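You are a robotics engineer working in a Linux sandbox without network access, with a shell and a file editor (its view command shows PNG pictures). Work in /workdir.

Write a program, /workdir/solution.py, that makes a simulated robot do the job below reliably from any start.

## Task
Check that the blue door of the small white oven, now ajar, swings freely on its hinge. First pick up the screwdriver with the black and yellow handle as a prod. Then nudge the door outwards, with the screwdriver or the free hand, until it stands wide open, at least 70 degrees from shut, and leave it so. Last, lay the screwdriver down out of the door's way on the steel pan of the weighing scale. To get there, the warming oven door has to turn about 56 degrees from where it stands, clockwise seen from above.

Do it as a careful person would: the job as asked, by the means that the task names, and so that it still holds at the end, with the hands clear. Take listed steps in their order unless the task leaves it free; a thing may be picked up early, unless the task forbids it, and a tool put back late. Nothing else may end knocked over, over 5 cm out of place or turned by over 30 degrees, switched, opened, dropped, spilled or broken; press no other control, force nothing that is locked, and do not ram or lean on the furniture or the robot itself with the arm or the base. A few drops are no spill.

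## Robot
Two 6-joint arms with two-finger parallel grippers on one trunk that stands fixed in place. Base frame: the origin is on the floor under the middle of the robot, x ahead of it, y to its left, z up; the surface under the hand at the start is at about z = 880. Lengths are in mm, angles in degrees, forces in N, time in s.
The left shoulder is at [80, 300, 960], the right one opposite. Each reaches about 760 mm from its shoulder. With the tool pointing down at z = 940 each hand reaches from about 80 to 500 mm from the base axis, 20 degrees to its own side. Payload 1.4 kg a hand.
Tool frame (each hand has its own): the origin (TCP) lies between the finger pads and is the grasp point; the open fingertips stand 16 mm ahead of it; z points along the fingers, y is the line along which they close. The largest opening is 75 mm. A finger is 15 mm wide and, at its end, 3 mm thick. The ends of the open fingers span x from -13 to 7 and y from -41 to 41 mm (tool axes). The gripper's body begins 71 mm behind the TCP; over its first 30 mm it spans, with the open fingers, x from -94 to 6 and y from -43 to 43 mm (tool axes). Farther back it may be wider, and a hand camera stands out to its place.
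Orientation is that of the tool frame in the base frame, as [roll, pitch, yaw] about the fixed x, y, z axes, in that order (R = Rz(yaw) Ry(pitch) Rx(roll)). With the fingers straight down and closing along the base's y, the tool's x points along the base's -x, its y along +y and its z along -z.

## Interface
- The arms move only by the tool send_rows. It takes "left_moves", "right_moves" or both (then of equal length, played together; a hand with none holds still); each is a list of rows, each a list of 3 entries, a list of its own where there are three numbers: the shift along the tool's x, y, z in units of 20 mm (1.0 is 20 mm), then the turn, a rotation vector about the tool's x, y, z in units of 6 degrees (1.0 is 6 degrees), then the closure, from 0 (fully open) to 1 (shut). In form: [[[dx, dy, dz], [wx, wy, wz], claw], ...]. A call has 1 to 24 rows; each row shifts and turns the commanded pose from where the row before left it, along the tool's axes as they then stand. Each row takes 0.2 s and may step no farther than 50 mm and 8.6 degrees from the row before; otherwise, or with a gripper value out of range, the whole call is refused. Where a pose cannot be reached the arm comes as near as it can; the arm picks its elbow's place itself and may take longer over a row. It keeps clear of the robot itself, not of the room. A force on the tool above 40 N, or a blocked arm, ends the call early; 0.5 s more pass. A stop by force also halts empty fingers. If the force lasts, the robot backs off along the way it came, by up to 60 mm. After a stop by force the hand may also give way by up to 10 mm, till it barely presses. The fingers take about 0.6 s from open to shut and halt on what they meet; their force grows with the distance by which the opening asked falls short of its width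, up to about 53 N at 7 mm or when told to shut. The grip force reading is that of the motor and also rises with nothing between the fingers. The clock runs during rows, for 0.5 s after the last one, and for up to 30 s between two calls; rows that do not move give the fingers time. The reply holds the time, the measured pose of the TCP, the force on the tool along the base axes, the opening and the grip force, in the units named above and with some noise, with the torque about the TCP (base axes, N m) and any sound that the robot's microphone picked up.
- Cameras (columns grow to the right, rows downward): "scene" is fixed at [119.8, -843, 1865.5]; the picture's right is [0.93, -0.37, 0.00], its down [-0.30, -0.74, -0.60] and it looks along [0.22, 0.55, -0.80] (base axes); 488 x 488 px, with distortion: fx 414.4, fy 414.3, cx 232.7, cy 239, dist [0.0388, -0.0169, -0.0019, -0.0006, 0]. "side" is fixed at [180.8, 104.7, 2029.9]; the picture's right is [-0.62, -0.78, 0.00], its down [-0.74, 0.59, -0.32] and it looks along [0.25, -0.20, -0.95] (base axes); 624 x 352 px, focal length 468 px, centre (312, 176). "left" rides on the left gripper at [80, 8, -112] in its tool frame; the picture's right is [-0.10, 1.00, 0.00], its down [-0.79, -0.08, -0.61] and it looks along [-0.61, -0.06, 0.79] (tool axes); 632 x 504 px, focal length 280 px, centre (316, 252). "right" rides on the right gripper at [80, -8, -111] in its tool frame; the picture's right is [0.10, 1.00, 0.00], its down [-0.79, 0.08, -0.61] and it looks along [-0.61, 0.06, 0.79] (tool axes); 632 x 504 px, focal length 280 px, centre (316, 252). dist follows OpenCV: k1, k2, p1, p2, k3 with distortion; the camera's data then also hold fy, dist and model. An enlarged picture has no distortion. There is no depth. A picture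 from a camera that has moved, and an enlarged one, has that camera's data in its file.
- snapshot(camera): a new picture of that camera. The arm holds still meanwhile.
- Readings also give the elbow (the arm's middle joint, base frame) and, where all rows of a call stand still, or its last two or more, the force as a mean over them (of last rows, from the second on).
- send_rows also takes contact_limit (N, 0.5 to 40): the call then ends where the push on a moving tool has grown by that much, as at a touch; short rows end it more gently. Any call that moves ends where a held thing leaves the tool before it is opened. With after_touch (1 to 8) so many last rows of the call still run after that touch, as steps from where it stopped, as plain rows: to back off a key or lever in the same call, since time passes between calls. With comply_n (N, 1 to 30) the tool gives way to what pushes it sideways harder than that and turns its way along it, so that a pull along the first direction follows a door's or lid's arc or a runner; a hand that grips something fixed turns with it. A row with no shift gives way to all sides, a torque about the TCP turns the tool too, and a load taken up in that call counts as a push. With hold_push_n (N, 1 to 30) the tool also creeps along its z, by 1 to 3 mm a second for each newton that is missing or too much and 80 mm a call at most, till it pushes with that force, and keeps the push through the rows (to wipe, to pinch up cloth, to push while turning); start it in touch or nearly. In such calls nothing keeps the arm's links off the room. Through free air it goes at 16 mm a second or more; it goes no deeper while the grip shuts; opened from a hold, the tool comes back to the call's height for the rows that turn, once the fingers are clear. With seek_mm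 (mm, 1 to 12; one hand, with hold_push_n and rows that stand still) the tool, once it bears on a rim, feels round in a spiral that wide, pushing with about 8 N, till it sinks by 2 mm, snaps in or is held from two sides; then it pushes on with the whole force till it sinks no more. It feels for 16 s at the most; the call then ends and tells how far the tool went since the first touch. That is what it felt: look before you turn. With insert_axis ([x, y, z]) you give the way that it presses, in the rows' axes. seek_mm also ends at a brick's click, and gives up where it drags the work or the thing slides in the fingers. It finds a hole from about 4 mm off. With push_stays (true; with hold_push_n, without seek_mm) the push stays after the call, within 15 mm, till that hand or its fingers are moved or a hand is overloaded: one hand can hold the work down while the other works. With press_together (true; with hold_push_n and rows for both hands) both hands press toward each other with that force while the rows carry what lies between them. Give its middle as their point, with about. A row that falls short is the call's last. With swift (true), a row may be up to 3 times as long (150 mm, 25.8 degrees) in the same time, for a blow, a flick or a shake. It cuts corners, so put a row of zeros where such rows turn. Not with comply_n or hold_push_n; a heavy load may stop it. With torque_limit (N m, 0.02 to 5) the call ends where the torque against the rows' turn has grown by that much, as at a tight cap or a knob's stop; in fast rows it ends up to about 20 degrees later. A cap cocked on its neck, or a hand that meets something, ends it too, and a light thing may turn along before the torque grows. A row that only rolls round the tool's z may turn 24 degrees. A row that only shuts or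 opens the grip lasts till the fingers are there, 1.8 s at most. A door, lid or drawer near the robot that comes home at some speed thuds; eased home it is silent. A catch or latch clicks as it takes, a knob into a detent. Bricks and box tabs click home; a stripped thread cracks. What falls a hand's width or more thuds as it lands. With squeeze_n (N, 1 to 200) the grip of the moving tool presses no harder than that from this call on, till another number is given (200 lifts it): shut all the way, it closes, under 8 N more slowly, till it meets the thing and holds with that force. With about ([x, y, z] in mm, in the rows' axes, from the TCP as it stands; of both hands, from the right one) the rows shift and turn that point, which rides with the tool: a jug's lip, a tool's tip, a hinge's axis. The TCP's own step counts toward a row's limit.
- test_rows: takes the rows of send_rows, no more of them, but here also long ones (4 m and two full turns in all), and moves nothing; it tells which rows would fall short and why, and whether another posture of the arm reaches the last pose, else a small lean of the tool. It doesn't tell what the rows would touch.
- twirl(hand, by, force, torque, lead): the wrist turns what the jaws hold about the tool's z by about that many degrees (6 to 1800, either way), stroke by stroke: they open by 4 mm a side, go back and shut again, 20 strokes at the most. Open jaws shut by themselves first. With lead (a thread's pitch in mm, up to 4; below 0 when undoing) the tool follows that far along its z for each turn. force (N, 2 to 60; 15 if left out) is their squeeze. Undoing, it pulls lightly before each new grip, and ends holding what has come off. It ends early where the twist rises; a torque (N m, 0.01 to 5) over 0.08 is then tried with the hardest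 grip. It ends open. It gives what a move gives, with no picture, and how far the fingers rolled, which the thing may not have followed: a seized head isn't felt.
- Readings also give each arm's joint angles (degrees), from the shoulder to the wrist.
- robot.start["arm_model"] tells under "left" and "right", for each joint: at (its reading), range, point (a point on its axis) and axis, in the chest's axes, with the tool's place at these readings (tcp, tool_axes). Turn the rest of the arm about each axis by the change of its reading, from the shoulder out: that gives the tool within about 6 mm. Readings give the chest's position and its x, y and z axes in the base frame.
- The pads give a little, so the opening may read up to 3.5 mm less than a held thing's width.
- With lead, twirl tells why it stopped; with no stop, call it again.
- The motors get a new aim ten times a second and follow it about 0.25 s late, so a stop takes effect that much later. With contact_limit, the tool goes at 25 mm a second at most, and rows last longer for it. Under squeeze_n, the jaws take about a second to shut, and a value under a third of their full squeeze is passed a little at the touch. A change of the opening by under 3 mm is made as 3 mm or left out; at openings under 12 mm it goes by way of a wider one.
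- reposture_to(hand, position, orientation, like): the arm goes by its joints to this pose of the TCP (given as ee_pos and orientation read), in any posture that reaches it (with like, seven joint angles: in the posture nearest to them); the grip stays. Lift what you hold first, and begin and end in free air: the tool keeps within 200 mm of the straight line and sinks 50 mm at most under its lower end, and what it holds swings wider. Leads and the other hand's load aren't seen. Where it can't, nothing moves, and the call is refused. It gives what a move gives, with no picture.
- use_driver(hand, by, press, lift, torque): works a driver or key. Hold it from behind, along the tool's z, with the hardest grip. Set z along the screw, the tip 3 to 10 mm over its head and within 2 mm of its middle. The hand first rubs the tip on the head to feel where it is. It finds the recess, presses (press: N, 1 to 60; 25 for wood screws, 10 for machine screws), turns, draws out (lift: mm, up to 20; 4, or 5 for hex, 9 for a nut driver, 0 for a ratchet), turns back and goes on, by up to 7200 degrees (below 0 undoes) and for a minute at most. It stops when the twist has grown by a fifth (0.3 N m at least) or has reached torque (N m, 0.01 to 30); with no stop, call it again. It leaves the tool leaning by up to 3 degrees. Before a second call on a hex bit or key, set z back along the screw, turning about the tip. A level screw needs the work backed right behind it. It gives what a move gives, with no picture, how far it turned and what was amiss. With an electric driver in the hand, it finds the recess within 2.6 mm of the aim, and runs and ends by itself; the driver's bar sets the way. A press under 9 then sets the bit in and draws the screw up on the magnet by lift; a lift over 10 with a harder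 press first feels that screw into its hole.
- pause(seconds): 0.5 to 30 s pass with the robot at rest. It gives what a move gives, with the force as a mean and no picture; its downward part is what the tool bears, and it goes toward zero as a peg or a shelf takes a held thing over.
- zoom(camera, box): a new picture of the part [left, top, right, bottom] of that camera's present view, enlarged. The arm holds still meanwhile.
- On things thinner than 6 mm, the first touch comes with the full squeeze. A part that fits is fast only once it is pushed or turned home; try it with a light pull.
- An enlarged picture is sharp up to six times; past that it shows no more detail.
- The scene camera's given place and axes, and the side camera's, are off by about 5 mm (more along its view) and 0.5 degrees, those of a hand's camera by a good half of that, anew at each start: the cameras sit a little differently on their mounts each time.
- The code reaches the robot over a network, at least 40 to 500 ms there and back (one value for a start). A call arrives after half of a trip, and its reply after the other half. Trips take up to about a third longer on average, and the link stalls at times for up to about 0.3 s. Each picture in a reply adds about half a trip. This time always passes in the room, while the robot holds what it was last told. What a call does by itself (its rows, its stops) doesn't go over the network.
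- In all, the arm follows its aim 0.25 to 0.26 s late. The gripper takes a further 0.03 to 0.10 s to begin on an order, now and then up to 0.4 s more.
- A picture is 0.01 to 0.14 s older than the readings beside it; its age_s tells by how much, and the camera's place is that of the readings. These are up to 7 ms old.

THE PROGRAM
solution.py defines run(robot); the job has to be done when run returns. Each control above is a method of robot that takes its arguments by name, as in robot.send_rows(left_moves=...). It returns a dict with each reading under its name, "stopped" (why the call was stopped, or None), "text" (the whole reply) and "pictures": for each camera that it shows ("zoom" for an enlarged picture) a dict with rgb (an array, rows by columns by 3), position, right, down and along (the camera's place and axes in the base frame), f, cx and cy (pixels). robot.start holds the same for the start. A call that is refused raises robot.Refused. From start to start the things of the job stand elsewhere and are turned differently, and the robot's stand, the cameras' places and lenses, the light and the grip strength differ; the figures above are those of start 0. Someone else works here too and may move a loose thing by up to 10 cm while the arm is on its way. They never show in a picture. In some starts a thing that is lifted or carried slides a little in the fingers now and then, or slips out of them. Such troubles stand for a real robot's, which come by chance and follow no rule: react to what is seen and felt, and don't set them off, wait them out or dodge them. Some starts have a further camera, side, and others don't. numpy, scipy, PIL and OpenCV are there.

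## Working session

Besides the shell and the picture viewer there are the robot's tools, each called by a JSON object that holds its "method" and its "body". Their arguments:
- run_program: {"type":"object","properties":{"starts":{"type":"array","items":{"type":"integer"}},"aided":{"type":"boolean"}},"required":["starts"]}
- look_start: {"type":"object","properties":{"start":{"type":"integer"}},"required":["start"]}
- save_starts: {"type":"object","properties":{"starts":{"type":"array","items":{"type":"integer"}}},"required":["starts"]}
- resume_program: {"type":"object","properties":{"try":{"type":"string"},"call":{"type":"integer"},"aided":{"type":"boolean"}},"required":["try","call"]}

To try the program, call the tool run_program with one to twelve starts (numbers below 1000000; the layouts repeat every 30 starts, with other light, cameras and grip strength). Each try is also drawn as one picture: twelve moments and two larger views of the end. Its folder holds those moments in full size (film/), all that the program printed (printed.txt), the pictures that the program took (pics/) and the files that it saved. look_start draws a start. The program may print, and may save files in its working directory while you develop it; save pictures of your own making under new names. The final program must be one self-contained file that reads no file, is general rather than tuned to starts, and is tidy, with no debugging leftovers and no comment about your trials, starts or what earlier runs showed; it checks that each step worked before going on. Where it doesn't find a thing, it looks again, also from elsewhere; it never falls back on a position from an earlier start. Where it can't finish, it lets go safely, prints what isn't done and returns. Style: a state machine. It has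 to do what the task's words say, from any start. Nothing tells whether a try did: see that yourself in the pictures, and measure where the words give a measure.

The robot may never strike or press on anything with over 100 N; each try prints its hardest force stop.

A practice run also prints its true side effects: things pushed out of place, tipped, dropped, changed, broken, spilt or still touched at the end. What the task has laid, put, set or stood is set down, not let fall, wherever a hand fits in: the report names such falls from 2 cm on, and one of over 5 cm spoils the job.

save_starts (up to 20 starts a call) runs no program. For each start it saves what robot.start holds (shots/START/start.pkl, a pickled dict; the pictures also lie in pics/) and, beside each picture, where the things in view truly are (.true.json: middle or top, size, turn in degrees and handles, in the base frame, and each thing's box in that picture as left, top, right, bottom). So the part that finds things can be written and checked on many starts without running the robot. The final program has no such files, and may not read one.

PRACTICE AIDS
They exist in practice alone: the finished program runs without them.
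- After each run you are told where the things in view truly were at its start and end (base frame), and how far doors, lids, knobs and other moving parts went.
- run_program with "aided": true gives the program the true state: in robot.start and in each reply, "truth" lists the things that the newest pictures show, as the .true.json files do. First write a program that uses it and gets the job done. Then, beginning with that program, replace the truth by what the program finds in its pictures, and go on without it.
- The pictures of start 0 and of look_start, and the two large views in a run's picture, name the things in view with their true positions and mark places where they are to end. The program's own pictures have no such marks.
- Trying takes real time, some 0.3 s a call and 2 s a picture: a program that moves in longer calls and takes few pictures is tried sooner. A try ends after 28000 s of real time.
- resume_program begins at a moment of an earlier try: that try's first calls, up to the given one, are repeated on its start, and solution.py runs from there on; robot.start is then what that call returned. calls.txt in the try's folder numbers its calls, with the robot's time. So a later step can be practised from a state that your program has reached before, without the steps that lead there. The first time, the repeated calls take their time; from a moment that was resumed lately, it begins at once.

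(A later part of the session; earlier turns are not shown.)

```bash
cd /workdir && cat dev/src/a_geometry.py dev/src/b_arm.py dev/src/c_things.py
```

```text
"""Opens the oven door with the screwdriver as a prod, then lays the screwdriver on the scale.

Lengths are in mm and angles in degrees, in the robot's base frame. The oven, its door, the scale
and the screwdriver are found by fitting their shapes to the pictures. Every motion is planned
against these shapes, and a state machine (class Job) checks each step before it takes the next.
"""
from collections import namedtuple

import cv2
import numpy as np
from scipy.linalg import block_diag
from scipy.spatial.transform import Rotation

# ------------------------------------------------------------------------------------ geometry

BENCH_Z = 880.0
UP = np.array([0.0, 0.0, 1.0])
RANDOM = np.random.default_rng(0)


def turn(axis, degrees):
    """Rotation matrices about the coordinate axis 0, 1 or 2, for any array of angles."""
    a = np.radians(np.asarray(degrees, float))
    i, j = (axis + 1) % 3, (axis + 2) % 3
    m = np.zeros(a.shape + (3, 3))
    m[..., axis, axis] = 1.0
    m[..., i, i] = m[..., j, j] = np.cos(a)
    m[..., j, i] = np.sin(a)
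    m[..., i, j] = -np.sin(a)
    return m


def spin(rotation_vector):
    return Rotation.from_rotvec(rotation_vector, degrees=True).as_matrix()


def spin_of(matrix):
    return Rotation.from_matrix(matrix).as_rotvec(degrees=True)


def apply(matrix, vector):
    return (matrix @ np.asarray(vector, float)[..., None])[..., 0]


def dot(a, b):
    return np.einsum("...i,...i->...", a, b)


def squares(values):
    return dot(values, values)


def norm(vector):
    return np.sqrt(squares(vector))


def unit(vector):
    return vector / (norm(vector)[..., None] + 1e-12)


def wrap(degrees):
    return (np.asarray(degrees) + 180.0) % 360.0 - 180.0


def bearing(vector):
    return np.degrees(np.arctan2(vector[..., 1], vector[..., 0]))


def excess(value):
    return np.maximum(value, 0.0)


def grid(*axes):
    """All combinations of the given values, one to a row."""
    return np.stack(np.meshgrid(*axes, indexing="ij"), -1).reshape(-1, len(axes)).astype(float)


class Frame:
    """A place and an orientation; either may be a whole array of them."""

    def __init__(self, origin, axes):
        self.origin, self.axes = np.asarray(origin, float), np.asarray(axes, float)

    @staticmethod
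    def level(x, y, yaw, z=0.0):
        return Frame(np.stack(np.broadcast_arrays(x, y, z), -1), turn(2, yaw))

    def __getitem__(self, index):
        return Frame(self.origin[index], self.axes[index])

    def __matmul__(self, other):
        return Frame(self.origin + apply(self.axes, other.origin), self.axes @ other.axes)

    def inverse(self):
        back = np.swapaxes(self.axes, -1, -2)
        return Frame(-apply(back, self.origin), back)

    def moved(self, shift):
        return Frame(self.origin + shift, self.axes)

    def outward(self, points):
        return np.asarray(points, float) @ np.swapaxes(self.axes, -1, -2) + self.origin[..., None, :]

    def inward(self, points):
        return (points - (self.origin if self.origin.ndim == 1 else self.origin[..., None, :])) @ self.axes


BASE = Frame(np.zeros(3), np.eye(3))


def camera_frame(picture):
    return Frame(picture["position"], np.column_stack([picture[axis] for axis in ("right", "down", "along")]))


class Box:
    """A box that spans the ranges x, y and z of a frame."""

    def __init__(self, frame, x, y, z):
        self.frame = frame
        self.low, self.high = np.array([x, y, z], float).T

    def corners(self):
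        return self.frame.outward(grid(*zip(self.low, self.high)))

    def distance(self, points):
        """Signed distance: negative inside."""
        p = self.frame.inward(points)
        x, y, z = (np.maximum(self.low[k] - p[..., k], p[..., k] - self.high[k]) for k in range(3))
        outside = np.sqrt(excess(x) ** 2 + excess(y) ** 2 + excess(z) ** 2)
        return outside + np.minimum(np.maximum(np.maximum(x, y), z), 0.0)

    def hides(self, points, eye):
        """Whether the box stands between the eye and each point."""
        start = self.frame.inward(eye)
        way = self.frame.inward(points) - start + 1e-9
        a, b = (self.low + 1.0 - start) / way, (self.high - 1.0 - start) / way
        enter, leave = np.minimum(a, b).max(-1), np.maximum(a, b).min(-1)
        return (enter < leave) & (enter < 1.0) & (leave > 0.0)


class Rod:
    """A rod with round ends; its ends may be whole arrays of points."""

    def __init__(self, start, end, radius):
        self.start, self.radius = np.asarray(start, float)[..., None, :], radius
        self.way = np.asarray(end, float)[..., None, :] - self.start

    def distance(self, points):
        offset = points - self.start
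        along = np.clip(dot(offset, self.way) / squares(self.way), 0.0, 1.0)
        return norm(offset - along[..., None] * self.way) - self.radius


def beads(start, end, radius, count):
    """A row of spheres, each given as x, y, z and radius."""
    return np.column_stack([np.linspace(start, end, count), np.linspace(*np.broadcast_to(radius, 2), count)])


# ------------------------------------------------------------------------------------- the arms

FULL_OPENING = 75.0
SHOULDER_OUT, UPPER_ARM, FOREARM, WRIST = 20.0, 264.0, np.array([245.0, 0.0, 60.0]), 74.0
TCP_FROM_WRIST = np.array([44.0, 0.0, 166.3])
TOOL_AXES = np.array([[0.0, 0.0, 1.0], [0.0, 1.0, 0.0], [-1.0, 0.0, 0.0]])
NEARLY_STRAIGHT_ELBOW, NEARLY_FOLDED_WRIST = 24.0, 10.0
PLATE = Box(BASE, (-78, 162), (-432, 432), (797, 859))
MAST = beads((-40, 0, 880), (-40, 0, 1540), 38, 12)


def finger_spheres(opening):
    """The fingers, in the tool's frame: first their ends, then their roots."""
    half = opening / 2
    ends = np.vstack([beads((2, half + 2, 12), (-2, half + 4, -2), (4, 7), 2),
                      beads((-9, half + 2, 12), (-14, half + 5, -4), (4, 7), 2), [[-5, half + 8, -16, 10]]])
    roots = np.vstack([beads((-6, half + 13, -33), (-8, half + 19, -50), (12, 15), 2),
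                       beads((-24, half + 9, -22), (-42, half + 13, -40), (11, 13), 2),
                       beads((-12, half + 18, -62), (-80, half + 18, -62), 15, 4)])
    return [np.vstack([part, part * [1, -1, 1, 1]]) for part in (ends, roots)]


def join(parts):
    """All centres and all radii of several groups of spheres."""
    centres, radii = zip(*parts.values())
    return np.concatenate(centres, -2), np.concatenate(radii)


class Arm:
    """Kinematics and a sphere model of one arm. Joint angles count as on the right arm."""

    UPPER = beads((0, 0, 105), (0, 0, UPPER_ARM), 45, 4)
    FORE = np.vstack([[[25, 0, 45, 45]], beads((70, 0, 60), FOREARM, 38, 5)])
    WRIST_MOTORS = np.vstack([beads((40, 0, 0), (WRIST, 0, 0), 40, 2), [[WRIST, 0, 62, 42]]])
    PALM = np.vstack([np.column_stack([grid((-76, -44, -12), (-27, 0, 27), (-84,)), np.full(9, 22.0)]),
                      beads((-44, 0, -110), (-44, 0, -170), 33, 3), beads((-5, -24, -67), (-5, 24, -67), 12, 4),
                      [[-82, 0, -110, 20]]])

    def __init__(self, name, start):
        self.name = name
        self.side = 1.0 if name == "left" else -1.0
        self.foot = np.array([60.0, 300.0 * self.side, 960.0])
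        ranges = np.delete(np.array(start["arm_model"][name]["range"], float), 2, 0)
        self.low, self.high = np.sort([self.mirrored(end) for end in ranges.T], 0)
        self.low[2], self.low[4], self.high[4] = NEARLY_STRAIGHT_ELBOW, NEARLY_FOLDED_WRIST, 180 - NEARLY_FOLDED_WRIST
        self.lens = self.tool_in(start).inverse() @ camera_frame(start["pictures"][name])
        camera = self.lens.origin
        self.camera = np.vstack([beads((0, camera[1], -125), camera * [0.65, 1, 1] - 8 * UP, 10, 3),
                                 [[*(camera + [8, 0, -10]), 21]]])

    def mirrored(self, angles):
        if self.side < 0:
            return np.array(angles, float)
        return np.array([-1, 1, 1, 1, -1, -1]) * angles + np.array([0, 0, 0, 0, 180.0, 0])

    def joints_in(self, reply):
        return self.mirrored(np.delete(np.array(reply[self.name + "_joint angles"], float), 2))

    def tool_in(self, reply):
        axes = Rotation.from_euler("xyz", reply[self.name + "_orientation"], degrees=True).as_matrix()
        return Frame(reply[self.name + "_ee_pos"], axes)

    def links(self, q):
        """Frames of the upper arm, the forearm, the wrist and the tool."""
        plane = turn(2, q[..., 0])
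        upper = Frame(self.foot + SHOULDER_OUT * plane[..., 0], plane @ turn(1, q[..., 1]))
        fore = upper @ Frame(UPPER_ARM * UP, turn(1, q[..., 2] - 90.0))
        wrist = fore @ Frame(FOREARM, turn(1, q[..., 3]))
        hand = turn(2, 90.0 - q[..., 4]) @ turn(0, q[..., 5]) @ TOOL_AXES
        tool = wrist @ Frame(np.array([WRIST, 0.0, 0.0]) + apply(hand, TCP_FROM_WRIST), hand)
        return upper, fore, wrist, tool

    def tool(self, q):
        return self.links(q)[-1]

    def solve(self, tool):
        """Joint angles for tool poses; a pose out of reach gives an elbow beyond its limit."""
        centre = tool.origin - apply(tool.axes, TCP_FROM_WRIST) - self.foot
        q1 = bearing(centre)
        axes = turn(2, -q1) @ tool.axes
        pitch = np.degrees(np.arctan2(-axes[..., 2, 2], axes[..., 0, 2]))
        q5 = 90.0 - np.degrees(np.arcsin(np.clip(axes[..., 1, 2], -1.0, 1.0)))
        rest = turn(2, q5 - 90.0) @ turn(1, -pitch) @ axes @ TOOL_AXES.T
        q6 = np.degrees(np.arctan2(rest[..., 2, 1], rest[..., 1, 1]))
        out = norm(centre[..., :2]) - SHOULDER_OUT - WRIST * np.cos(np.radians(pitch))
        up = centre[..., 2] + WRIST * np.sin(np.radians(pitch))
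        span, fore = np.hypot(out, up), norm(FOREARM)
        bend = np.arccos(np.clip((span ** 2 - UPPER_ARM ** 2 - fore ** 2) / (2 * UPPER_ARM * fore), -1, 1))
        q2 = np.degrees(np.arctan2(out, up) - np.arctan2(fore * np.sin(bend), UPPER_ARM + fore * np.cos(bend)))
        q3 = np.degrees(bend + np.arctan2(FOREARM[2], FOREARM[0]))
        q4 = wrap(pitch - q2 - q3 + 90.0)
        return np.stack([q1, q2, q3, q4, q5, q6], -1)

    def leeway(self, q):
        """How far each joint is from its nearer limit."""
        return np.minimum(q - self.low, self.high - q)

    def parts(self, links, opening):
        """The spheres that cover the arm, part by part, as centres and radii."""
        upper, fore, wrist, tool = links
        ends, roots = finger_spheres(opening)
        parts = {"upper": (upper, self.UPPER), "fore": (fore, self.FORE), "wrist": (wrist, self.WRIST_MOTORS),
                 "camera": (tool, self.camera), "hand": (tool, np.vstack([self.PALM, roots])), "fingers": (tool, ends)}
        return {name: (frame.outward(spheres[:, :3]), spheres[:, 3]) for name, (frame, spheres) in parts.items()}

    def rods(self, links):
        """A coarser model: the column, the upper arm, the forearm, the hand and its camera."""
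        upper, fore, wrist, tool = links
        bend, palm, lens = np.moveaxis(tool.outward([(-44, 0, -166), (-40, 0, -45), self.camera[-1, :3]]), -2, 0)
        return [Rod(self.foot - 90 * UP, self.foot, 48.0), Rod(upper.origin, fore.origin, 45.0),
                Rod(fore.origin + 50 * fore.axes[..., 2], wrist.origin, 42.0), Rod(bend, palm, 75.0), Rod(bend, lens, 25.0)]


# ------------------------------------------------------------------------------------ the things

DOOR_AJAR, DOOR_REQUIRED, DOOR_AIM = 30.0, 70.0, 86.0
DOOR_WIDTH, DOOR_HALF_THICKNESS = 334.0, 9.0
PAN_Z = BENCH_Z + 50.0
BENCH_FRONT = -270.0

# The screwdriver's frame: origin in the middle of the black grip, x towards the blade.
BUTT, CAP_END, NECK, COLLAR_END, BLADE, TIP = -52.0, -32.0, 31.0, 55.0, 145.0, 161.0
PROFILE = np.array([(BUTT, 0.0), (-51.2, 7.0), (-49.8, 11.5), (-47.0, 14.3), (-42.0, 15.8), (-33.0, 16.0), (-14.0, 15.9),
                    (0.0, 15.6), (10.0, 15.0), (20.0, 13.6), (31.0, 11.9), (38.0, 12.4), (45.0, 13.0), (50.0, 12.6),
                    (53.5, 10.0), (COLLAR_END, 5.0)])
REST_HEIGHT, SHAFT_RADIUS = 15.5, 3.0
# The spheres grow towards the blade, which strays the most when the handle shifts in the fingers.
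DRIVER_SPHERES = np.vstack([beads((-35, 0, 0), (42, 0, 0), (17, 14), 5), beads((65, 0, 0), (TIP - 6, 0, 0), (7, 15), 6)])


def handle_radius(x):
    return np.interp(x, *PROFILE.T)


def handle_skin(x, around):
    """Points on the handle at x along it and at this angle from its z axis, with their normals."""
    radial = turn(0, around)[..., 2]
    along = np.array([1.0, 0.0, 0.0])
    slope = (handle_radius(x + 0.5) - handle_radius(x - 0.5))[:, None]
    return x[:, None] * along + handle_radius(x)[:, None] * radial, unit(radial - slope * along)


def driver_width(x):
    return 2.0 * float(handle_radius(x) if x < COLLAR_END else SHAFT_RADIUS)


def driver_frame(x, y, z, yaw, dip=0.0):
    return Frame(np.stack(np.broadcast_arrays(x, y, z), -1), turn(2, yaw) @ turn(1, dip))


def door_frame(oven, angle):
    """The door's frame: x from the hinge to the free edge, y towards the inner side."""
    return oven @ Frame(np.zeros(3), turn(2, -np.asarray(angle, float)))


def door_box(frame):
    return Box(frame, (3, DOOR_WIDTH), (-DOOR_HALF_THICKNESS, DOOR_HALF_THICKNESS), (BENCH_Z + 25, BENCH_Z + 295))


def oven_boxes(oven, angle):
    """The oven's frame has its origin under the hinge, x along the shut door and y into the oven."""
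    height = (BENCH_Z + 17, BENCH_Z + 300)
    return {"door": door_box(door_frame(oven, angle)),
            "body": Box(oven, (1, 450), (10, 331), height),
            "panel": Box(oven, (340, 450), (-9, 13), height)}


def oven_fittings(oven, angle):
    return {"handle": Box(door_frame(oven, angle), (290, 318), (-58, 0), (BENCH_Z + 85, BENCH_Z + 225)),
            "dial": Box(oven, (368, 422), (-39, 0), (BENCH_Z + 78, BENCH_Z + 132)),
            "brackets": Box(oven, (440, 474), (22, 320), (BENCH_Z, BENCH_Z + 30))}


def bench_boxes(oven):
    return {"bench": Box(oven, (-20, 2000), (BENCH_FRONT, 430), (0, BENCH_Z)),
            "back wall": Box(oven, (-900, 2000), (430, 900), (0, 3000)),
            "side wall": Box(oven, (-900, -200), (-2000, 900), (0, 3000))}


def scale_boxes(scale):
    """The scale's frame has its origin under the middle of the pan, and y away from the keys."""
    return {"scale": Box(scale, (-148, 148), (-212, 145), (BENCH_Z + 8, BENCH_Z + 34)),
            "pan": Box(scale, (-142, 142), (-139, 139), (BENCH_Z + 36, PAN_Z))}


def scale_keys(scale):
    return Box(scale, (35, 135), (-205, -155), (BENCH_Z, BENCH_Z + 45))
```

```bash
cd /workdir && cat dev/src/d_views.py dev/src/e_finders.py
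```

```text
# ------------------------------------------------------------------------------------- pictures

Edges = namedtuple("Edges", "view locate normals looks")


class View:
    """A picture with its camera. Colours are kept as yellowness, brightness and redness (logarithmic)."""

    def __init__(self, picture, correction=BASE):
        self.frame = correction @ camera_frame(picture)
        self.focal = np.array([picture["f"], picture.get("fy", picture["f"])], float)
        self.centre = np.array([picture["cx"], picture["cy"]], float) - 0.5
        self.lens = np.array(picture.get("dist", np.zeros(5)), float)
        red, green, blue = np.log(np.moveaxis(np.asarray(picture["rgb"], np.float32), -1, 0) + 12.0)
        self.colour = np.dstack([(red + green) / 2 - blue, (red + green + blue) / 3, red - green])
        self.colour = cv2.GaussianBlur(self.colour, (0, 0), 0.7)
        self.size = np.array(self.colour.shape[1::-1])
        self.open = np.ones(self.colour.shape[:2], np.float32)

    def depth(self, points):
        return self.frame.inward(points)[..., 2]

    def pixels(self, points, frame=None):
        p = (frame or self.frame).inward(points)
        x, y = np.moveaxis(np.clip(p[..., :2] / np.maximum(p[..., 2:], 1e-3), -20, 20), -1, 0)
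        k1, k2, p1, p2, k3 = self.lens
        r2 = np.minimum(x * x + y * y, 1.5)
        gain = 1 + r2 * (k1 + r2 * (k2 + r2 * k3))
        bent = [x * gain + 2 * p1 * x * y + p2 * (r2 + 2 * x * x), y * gain + 2 * p2 * x * y + p1 * (r2 + 2 * y * y)]
        return np.stack(bent, -1) * self.focal + self.centre

    def on_level(self, pixels, z):
        """Where the rays through these pixels meet the height z."""
        flat = (np.reshape(pixels, (-1, 1, 2)) - self.centre) / self.focal
        flat = cv2.undistortPoints(flat, np.eye(3), self.lens)[:, 0]
        rays = np.column_stack([flat, np.ones(len(flat))]) @ self.frame.axes.T
        return self.frame.origin + rays * ((z - self.frame.origin[2]) / np.minimum(rays[:, 2], -0.02))[:, None]

    def cover(self, centres, radii):
        """Marks the parts of the picture that these spheres hide."""
        depth = self.depth(centres)
        front = depth > radii + 5.0
        for pixel, size in zip(self.pixels(centres[front]), self.focal[0] * radii[front] / depth[front]):
            cv2.circle(self.open, (int(round(pixel[0])), int(round(pixel[1]))), int(size + 1), 0.0, -1)

    @staticmethod
    def sample(image, pixels):
        """Values of an image at these pixels, zero outside it."""
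        flat = np.reshape(pixels, (-1, 2)).astype(np.float32)
        padded = np.pad(flat, ((0, 512 - len(flat) % 512), (0, 0))).reshape(-1, 512, 2)
        values = cv2.remap(image, padded, None, cv2.INTER_LINEAR, borderMode=cv2.BORDER_CONSTANT)
        return values.reshape((-1,) + image.shape[2:])[:len(flat)].reshape(pixels.shape[:-1] + image.shape[2:])

    def shows(self, points, boxes=()):
        seen = self.sample(self.open, self.pixels(points)) > 0.99
        for box in boxes:
            seen &= ~box.hides(points, self.frame.origin)
        return seen

    def find_edges(self, pixels, normals, looks, reach):
        """Searches along each normal for a colour step (inside minus outside) that has the expected look."""
        steps = np.arange(-reach - 2, reach + 3)
        line = pixels[:, None] + steps[:, None] * normals[:, None]
        value = (self.sample(self.colour, line) * looks[:, None]).sum(-1)
        clear = self.sample(self.open, line) > 0.99
        rise = (value[:, :-2] - value[:, 2:]) * (clear[:, :-2] & clear[:, 2:])
        near = np.exp(-0.5 * (steps[2:-2] / (reach + 0.5)) ** 2)
        best = np.argmax(rise[:, 1:-1] * near, 1) + 1
        left, peak, right = (rise[np.arange(len(best)), best + k] for k in (-1, 0, 1))
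        offset = steps[best + 1] + np.clip(0.5 * (left - right) / np.minimum(left - 2 * peak + right, -1e-6), -1, 1)
        return offset, np.clip((peak - 0.03) / 0.12, 0.0, 1.0)


def fit_edges(outline, guess, mean, spread, reaches):
    """Adjusts parameters until the edges that outline(parameters) predicts lie on those in the pictures.

    The parameters are held near mean as far as spread says. Returns them with the share of the
    predicted edge points that were found, and the number of these points.
    """
    params, mean, spread = (np.array(v, float) for v in (guess, mean, spread))
    share, count = 0.0, 0
    for reach in reaches:
        groups = [edges for edges in outline(params) if len(edges.normals)]
        if not groups:
            return params, 0.0, 0

        def across(p):
            return np.concatenate([(edges.locate(p) * edges.normals).sum(1) for edges in groups])

        found = [e.view.find_edges(e.locate(params), e.normals, e.looks, reach) for e in groups]
        offset, strength = (np.concatenate(part) for part in zip(*found))
        now = across(params)
        slope = np.column_stack([(across(params + 0.01 * step) - now) / 0.01 for step in np.diag(spread)])
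        prior, change = (mean - params) / spread, np.zeros(len(params))
        for width in np.geomspace(reach, max(0.8, reach / 5), 6):
            weight = 0.3 * strength / (1 + ((offset - slope @ change) / width) ** 2) ** 2 / max(1.0, width / 2) ** 2
            change = np.linalg.solve((slope.T * weight) @ slope + np.eye(len(params)),
                                     (slope.T * weight) @ offset + prior)
        params = params + change * spread
        share, count = np.mean((np.abs(offset - slope @ change) < 1.5) & (strength > 0.3)), len(offset)
    return params, share, count


def box_outline(view, box, others, spacing=12.0):
    """Points on the visible outline of a box, in its frame, with their outward normals in the picture."""
    eye = box.frame.inward(view.frame.origin)
    ends = np.array([box.low, box.high])
    faces = np.array([eye < box.low, eye > box.high])
    points, ways = [np.empty((0, 3))], [np.empty((0, 3))]
    for axis, a, b in grid(range(3), range(2), range(2)).astype(int):
        i, j = (axis + 1) % 3, (axis + 2) % 3
        run = np.arange(box.low[axis] + spacing, box.high[axis] - 0.6 * spacing, spacing)
        if faces[a, i] != faces[b, j]:
            edge = np.empty((len(run), 3))
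            edge[:, axis], edge[:, i], edge[:, j] = run, ends[a, i], ends[b, j]
            points.append(edge)
            ways.append(np.tile(np.eye(3)[axis], (len(run), 1)))
    points, ways = np.vstack(points), np.vstack(ways)
    seen = view.shows(box.frame.outward(points), others)
    points, ways = points[seen], ways[seen]
    here = view.pixels(box.frame.outward(points))
    normals = unit(view.pixels(box.frame.outward(points + ways)) - here)[:, ::-1] * [1, -1]
    inward = view.pixels(box.frame.outward(points + unit(ends.mean(0) - points))) - here
    return points, -normals * np.sign((normals * inward).sum(1))[:, None]


def box_edges(view, shapes, params, looks, camera=None):
    """Edges of the boxes shapes(params) that have a look; camera(params) may give the camera's frame."""
    boxes = shapes(params)
    parts = {name: box_outline(view, boxes[name], [b for n, b in boxes.items() if n != name]) for name in looks}

    def locate(p):
        moved = shapes(p)
        points = np.vstack([moved[name].frame.outward(part[0]) for name, part in parts.items()])
        return view.pixels(points, camera(p) if camera else None)

    return Edges(view, locate, np.vstack([part[1] for part in parts.values()]),
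                 np.vstack([np.tile(looks[name], (len(part[0]), 1)) for name, part in parts.items()]))


def nudged(frame, pivot, six):
    """A frame turned about a pivot by the last three of six numbers and shifted by the first three."""
    rotation = spin(six[3:])
    return Frame(pivot + six[:3] + rotation @ (frame.origin - pivot), rotation @ frame.axes)


# ------------------------------------------------------------------------------- finding things

OVEN_LOOKS = {"door": (-1.0, 0.0, -0.5), "body": (-1.0, 1.0, 0.0), "panel": (-1.0, 1.0, 0.0), "plate": (-1.0, -0.5, 0.0)}
SCALE_LOOKS = {"scale": (-0.7, -0.5, 0.0), "pan": (-0.5, 0.7, 0.0)}
CAMERA_ERROR = np.array([4.0, 4.0, 5.0, 0.4, 0.4, 0.4])


def ramp(value, low, high):
    return np.clip((value - low) / (high - low), 0.0, 1.0).astype(np.float32)


def wood_colour(view):
    """The colour of the bench top in this picture; other colours are judged against it."""
    colours = view.colour[::3, ::3][view.open[::3, ::3] > 0.5]
    bright = colours[colours[:, 1] > np.percentile(colours[:, 1], 90) - 0.7]
    warm = bright[(bright[:, 0] > 0.15) & (bright[:, 0] < 0.65)]
    if len(warm) < 50:
        return np.array([0.3, np.median(bright[:, 1]), 0.13])
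    return np.median(warm[warm[:, 0] > np.percentile(warm[:, 0], 80) - 0.1], 0)


def blobs(mask, most):
    """Middles of the largest patches in a mask."""
    _, _, stats, middles = cv2.connectedComponentsWithStats(mask.astype(np.uint8))
    order = np.argsort(-stats[1:, cv2.CC_STAT_AREA])[:most] + 1
    return middles[order[stats[order, cv2.CC_STAT_AREA] >= 4]]


def door_evidence(view):
    """Positive where the picture is as blue as the door, negative where it is not."""
    colour = view.colour - wood_colour(view)
    return (ramp(-(colour[..., 0] + colour[..., 2]) / 2, 0.27, 0.39) * 2 - 1) * view.open


def door_scores(view, frames):
    """How much blue each of these door poses would explain, in door areas."""
    evidence = cv2.resize(door_evidence(view), None, fx=0.25, fy=0.25, interpolation=cv2.INTER_AREA)
    corners = door_box(frames).corners()
    area = DOOR_WIDTH * 270.0 * (view.focal[0] / 4 / view.depth(corners).mean()) ** 2
    mask, scores = np.zeros(evidence.shape, np.uint8), []
    for outline in np.round(((view.pixels(corners) + 0.5) / 4 - 0.5) * 16).astype(np.int32):
        mask[:] = 0
        cv2.fillConvexPoly(mask, cv2.convexHull(outline), 1, shift=4)
        scores.append(evidence[mask > 0].sum())
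    return np.array(scores) / area


def find_oven(views):
    """The oven's frame, the door's angle, and a correction for each fixed camera; None if not found."""
    seeds = np.vstack([view.on_level(blobs(cv2.erode(door_evidence(view), np.ones((3, 3))) > 0, 2), BENCH_Z + 160)
                       for view in views if (cv2.erode(door_evidence(view), np.ones((5, 5))) > 0).any()] + [np.empty((0, 3))])
    if not len(seeds):
        return None
    poses = np.vstack([grid(x + np.arange(-80, 81, 40), y + np.arange(-80, 81, 40), range(0, 180, 12)) for x, y, _ in seeds])
    middle = Frame((-DOOR_WIDTH / 2, 0.0, 0.0), np.eye(3))
    for step in (np.array([15, 15, 4]), np.array([6, 6, 2]), None):
        scores = sum(door_scores(view, Frame.level(*poses.T) @ middle) for view in views)
        best = poses[np.argmax(scores)]
        if step is not None:
            poses = best + grid(*[range(-3, 4)] * 3) * step
    if scores.max() < 0.08:
        return None

    # A slab looks the same from both ends; the hinge is at the end that puts the robot before the oven.
    doors = [Frame.level(best[0], best[1], best[2] + flip) @ middle for flip in (0, 180)]
    door = min(doors, key=lambda frame: door_frame(frame, -DOOR_AJAR).inward(np.zeros(3))[1])

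    def shapes(p):
        return {**oven_boxes(Frame.level(*p[:3]), p[3]), "plate": PLATE}

    def camera(i):
        return lambda p: nudged(views[i].frame, views[i].frame.origin, p[4 + 6 * i:10 + 6 * i])

    def outline(p):
        return [box_edges(view, shapes, p, OVEN_LOOKS, camera(i)) for i, view in enumerate(views)]

    guess = np.r_[door.origin[:2], bearing(door.axes[:, 0]) + DOOR_AJAR, DOOR_AJAR, np.zeros(6 * len(views))]
    spread = np.r_[40.0, 40.0, 6.0, 3.0, np.tile(CAMERA_ERROR, len(views))]
    p, share, _ = fit_edges(outline, guess, guess, spread, (12, 10, 7, 5, 3, 3))
    if share < 0.4:
        return None
    return Frame.level(*p[:3]), p[3], [camera(i)(p) @ view.frame.inverse() for i, view in enumerate(views)]


def find_door_angle(views, oven):
    """The door's angle from shut; None if the door does not show well enough."""
    def outline(p):
        return [box_edges(view, lambda q: oven_boxes(oven, q[0]), p, {"door": OVEN_LOOKS["door"]}) for view in views]

    fits = [fit_edges(outline, [guess], [guess], [4.0], (7, 4, 3)) for guess in range(0, 106, 5)]
    p, share, count = max(fits, key=lambda fit: fit[1] * fit[2] / (fit[2] + 20.0))
    return float(p[0]) if share > 0.6 and count >= 20 else None


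def find_scale(views, oven, angle):
    """The scale's frame, from its grey pan, dark key strip and the wood round it; None if not found."""
    parts = ((grid(range(-110, 111, 44), range(-110, 111, 44), [PAN_Z]), 0),
             (grid(range(-130, 131, 26), (-155, -198), [BENCH_Z + 34]), 1),
             (np.vstack([grid((-175, 175), range(-180, 141, 64), [PAN_Z - 20]), grid(range(-120, 121, 60), [175], [PAN_Z - 20])]), 2))
    blocks = list(oven_boxes(oven, angle).values())
    maps, seeds = [], [np.empty((0, 3))]
    for view in views:
        colour = view.colour - wood_colour(view)
        grey = ramp(-colour[..., 0], 0.08, 0.16)
        pan = grey * ramp(colour[..., 1], -0.55, -0.3)
        strip = ramp(-(colour[..., 0] + colour[..., 2]) / 2, 0.2, 0.27) * ramp(-colour[..., 1], 0.15, 0.35)
        visible = view.open.copy()
        for box in blocks:
            cv2.fillConvexPoly(visible, cv2.convexHull(view.pixels(box.corners()).astype(np.int32)), 0.0)
        maps.append([(2 * likeness - 1) * visible for likeness in (pan, strip, 1 - pan)])
        middles = blobs(strip * visible > 0.5, 5)
        if len(middles):
            seeds.append(view.on_level(middles, BENCH_Z + 34))
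    poses = [np.empty((0, 3))]
    for seed in np.vstack(seeds):
        x, y, yaw = grid(range(-120, 121, 40), (140, 175, 210), range(0, 360, 10)).T
        poses.append(np.column_stack([(seed + apply(turn(2, yaw), np.column_stack([x, y, 0 * x])))[:, :2], yaw]))
    poses = np.vstack(poses)
    if not len(poses):
        return None
    for step in (np.array([10, 10, 3]), np.array([4, 4, 1]), None):
        frames = Frame.level(*poses.T)
        scores = sum(view.sample(image[k], view.pixels(frames.outward(points))).mean(-1)
                     for view, image in zip(views, maps) for points, k in parts)
        best = poses[np.argmax(scores)]
        if step is not None:
            poses = best + grid(*[range(-3, 4)] * 3) * step

    def shapes(p):
        return {**scale_boxes(Frame.level(*p)), **oven_boxes(oven, angle)}

    p, share, count = fit_edges(lambda q: [box_edges(view, shapes, q, SCALE_LOOKS) for view in views],
                                best, best, (20.0, 20.0, 5.0), (8, 5, 3, 3))
    return Frame.level(*p) if scores.max() > 0.8 and share > 0.4 and count >= 30 else None


def facing(view, frames):
    """Poses of the screwdriver, each rolled so that its z axis is on the camera's side."""
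    eye = frames.inward(view.frame.origin).reshape(frames.origin.shape)
    return frames @ Frame(np.zeros(3), turn(0, -bearing(eye[..., :0:-1])))


def squareness(view, frames, points, normals):
    """The cosine between each normal and the way to the camera; negative on the far side."""
    return dot(unit(frames.inward(view.frame.origin) - points), normals)


def driver_colours(view):
    """How yellow and how black each pixel is."""
    colour = view.colour - wood_colour(view)
    yellow = ramp(colour[..., 0], 0.12, 0.28) * ramp(colour[..., 1], -1.3, -0.9) * ramp(-colour[..., 2], -0.3, -0.15)
    return yellow, ramp(-colour[..., 1], 0.2, 0.5) * (1 - yellow)


def driver_scores(view, frames, colours, blocks=()):
    """How well each pose of the screwdriver agrees with what the picture shows of it, up to about 1.3."""
    yellow, black = colours
    frames = facing(view, frames)

    def read(image, local):
        points = frames.outward(local)
        return view.sample(image, view.pixels(points)), view.shows(points, blocks)

    agreement, evidence = 0.0, 0.4
    for image, places in ((yellow, (-48, -43, -37)), (black, (-26, -13, 0, 13, 25)), (yellow, (36, 44, 52))):
        points, normals = handle_skin(*grid(places, (-45, 0, 45)).T)
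        likeness, seen = read(image, points)
        weight = seen * np.clip(2.0 * squareness(view, frames, points, normals) - 0.1, 0.0, 1.0)
        agreement, evidence = agreement + (weight * (2 * likeness - 1)).mean(-1), evidence + weight.mean(-1)
    points, normals = handle_skin(*grid((-38, -20, 0, 20, 42), (-90, 90)).T)
    spill = np.prod(read(yellow + 0.4 * black, points + 5.0 * normals), 0).mean(-1)
    (left, left_seen), (on, _), (right, right_seen) = (
        read(view.colour, grid(np.arange(COLLAR_END + 12, TIP, 9.0), [y], [0.0])) for y in (-8.0, 0.0, 8.0))
    ridge = np.sqrt(excess((on - left) * (on - right))) @ [1.0, 0.5, 0.0]
    shaft = (ramp(ridge, 0.02, 0.12) * left_seen * right_seen).mean(-1)
    blade = np.prod(read(black, grid((BLADE + 3, BLADE + 8, TIP - 3, TIP + 5, TIP + 12), [0.0], [0.0])), 0) @ [1, 1, 1, -1, -1]
    return agreement / evidence - 0.5 * spill + 0.3 * shaft + 0.05 * blade


def driver_edges(view, frame_of, params, blocks=()):
    """Edges of the screwdriver: the handle's outline, its two colour borders, the shaft and the dark blade."""
    frame = facing(view, frame_of(params))
    yellow_look, black_look, steel_look = (0.7, 0.0, 0.0), (-0.3, -0.5, 0.0), (-0.5, -0.3, 0.0)
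    parts = []

    places = np.r_[BUTT + 0.5, BUTT + 1.5, -49:-44, -42:46:5, 46:COLLAR_END]
    points, normals = handle_skin(*grid(places, range(-175, 176, 10)).T)
    front = (squareness(view, frame, points, normals) > 0).astype(np.uint8).reshape(len(places), -1)
    rim = (front > cv2.erode(front, cv2.getStructuringElement(cv2.MORPH_CROSS, (3, 3)))).ravel()
    grip = (points[:, 0] > CAP_END) & (points[:, 0] < NECK)
    parts += [(points[rim & where], normals[rim & where], look) for where, look in ((grip, black_look), (~grip, yellow_look))]

    for border, way in ((CAP_END, 1.0), (NECK, -1.0)):
        points, normals = handle_skin(*grid([border], range(-50, 51, 20)).T)
        points = points[squareness(view, frame, points, normals) > 0.15]
        parts.append((points, np.tile((way, 0.0, 0.0), (len(points), 1)), (0.7, 0.3, 0.0)))

    for places, look in ((np.arange(COLLAR_END + 10, BLADE - 5, 12), steel_look), (BLADE + np.array([4, 8, 12]), black_look)):
        points = grid(places, (-SHAFT_RADIUS, SHAFT_RADIUS), [0.0])
        parts.append((points, np.sign(points) * (0, 1, 0), look))
    parts.append((grid([TIP], (-1, 0, 1), [0.0]), np.tile((1.0, 0.0, 0.0), (3, 1)), black_look))

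    points, outside = (frame.outward(np.vstack([part[0] + step * part[1] for part in parts])) for step in (0.0, 1.0))
    looks = np.vstack([np.tile(part[2], (len(part[0]), 1)) for part in parts])
    seen = view.shows(points, blocks)
    local = frame_of(params).inward(points[seen])
    return Edges(view, lambda p: view.pixels(frame_of(p).outward(local)),
                 unit(view.pixels(outside[seen]) - view.pixels(points[seen])), looks[seen])


def fit_driver(view, frame_of, guess, mean, spread, blocks=()):
    """Fits the screwdriver's pose frame_of(parameters) to one picture."""
    size = view.focal[0] / max(view.depth(frame_of(guess).origin), 60.0)
    reaches = [int(max(2, round(mm * size))) for mm in (6, 4, 3, 2)]
    return fit_edges(lambda p: [driver_edges(view, frame_of, p, blocks)], guess, mean, spread, reaches)


def climb(scores, start, steps):
    """Searches for the parameters with the best score, by random mixes of the steps that shrink round by round."""
    best = np.asarray(start, float)
    for size in (1.0, 0.8, 0.6, 0.4, 0.3):
        mixes = RANDOM.normal(size=(300, len(steps))) * (RANDOM.random((300, len(steps))) < 0.6)
        trials = np.vstack([best, best + size * mixes @ steps])
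        best = trials[np.argmax(scores(trials))]
    return best


def find_driver(view, supports, blocks, doubt, expected=None):
    """The screwdriver lying on one of the supports (highest first), and how sure that is; None if it does not show.

    doubt gives how far (mm) its height and how far (degrees) its slope may be off in this camera.
    """
    colours = driver_colours(view)

    def frame_of(p):
        return driver_frame(*np.moveaxis(p, -1, 0))

    def scores(poses):
        return driver_scores(view, frame_of(poses), colours, blocks)

    guesses = []
    for middle in blobs(colours[0] * view.open > 0.6, 14):
        for level, support in enumerate(supports):
            height = support.high[2] + REST_HEIGHT
            for offset in (-40.0, 43.0):
                z, yaw = grid(height + 8.0 * np.arange(-(doubt[0] // 5), doubt[0] // 5 + 1), range(0, 360, 6)).T
                places = view.on_level(middle, z + 5.0) - offset * turn(2, yaw)[..., 0] - 5.0 * UP
                rests = support.distance(places * [1, 1, 0] + support.high[2] * UP) < 10.0
                for higher in supports[:level]:
                    rests &= higher.distance(places * [1, 1, 0] + higher.high[2] * UP) > 0.0
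                if rests.any():
                    poses = np.column_stack([places, yaw, 0 * yaw])[rests]
                    rating = scores(poses)
                    guesses.append((rating.max(), poses[np.argmax(rating)], height))
    guesses = sorted((guess for guess in guesses if guess[0] > -0.1), key=lambda guess: -guess[0])[:5]
    if expected:
        guesses.append((0.0, np.r_[expected.origin, bearing(expected.axes[:, 0]), 0.0], expected.origin[2]))
    results = []
    for _, pose, height in guesses:
        steps = np.diag([4.0, 4.0, 0.0, 3.0, doubt[1]])
        steps[2, :3] = 1.5 * doubt[0] * unit(pose[:3] - view.frame.origin)
        pose = climb(scores, pose, steps)
        mean = np.r_[pose[:2], height, pose[3], 0.0]
        pose, share, count = fit_driver(view, frame_of, pose, mean, (20.0, 20.0, doubt[0], 8.0, doubt[1]), blocks)
        score = float(scores(pose))
        LOG.append((pose, score, share, count))  # DEBUG
        if score > 0.55 and share > 0.35 and count >= 50:
            results.append((frame_of(pose), score + 0.5 * share))
    return max(results, key=lambda item: item[1], default=None)


def find_load(view, tool, load):
    """Where the screwdriver sits in the hand, starting from where it is thought to be; None if it does not show."""
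    axis = load.axes[:, 0]
    across = np.cross(axis, (0.0, 1.0, 0.0))
    colours = driver_colours(view)

    def in_hand(p):
        slide, sink, tilt, skew = np.moveaxis(p, -1, 0)[:4, ..., None]
        return Frame(slide * axis + sink * across, spin(skew * across) @ turn(1, tilt[..., 0])) @ load

    def seen(p):
        return tool @ in_hand(p).moved(p[..., 4:] * (0.0, 1.0, 0.0))

    def scores(poses):
        return driver_scores(view, seen(poses), colours) - squares(poses / (55.0, 22.0, 60.0, 50.0, 12.0))

    poses = grid(range(-24, 25, 6), range(-8, 9, 4), range(-30, 31, 6), range(-12, 13, 6), [0])
    best = climb(scores, poses[np.argmax(scores(poses))], np.diag([4.0, 3.0, 4.0, 4.0, 2.5]))
    p, share, count = fit_driver(view, seen, best, best, (5.0, 4.0, 5.0, 4.0, 2.0))
    print("  load fit", best, p, round(float(share), 2), count, round(float(scores(p)), 2))  # DEBUG
    return in_hand(p) if share + scores(p) > 0.8 and count >= 12 else None


LOG = []  # DEBUG
```

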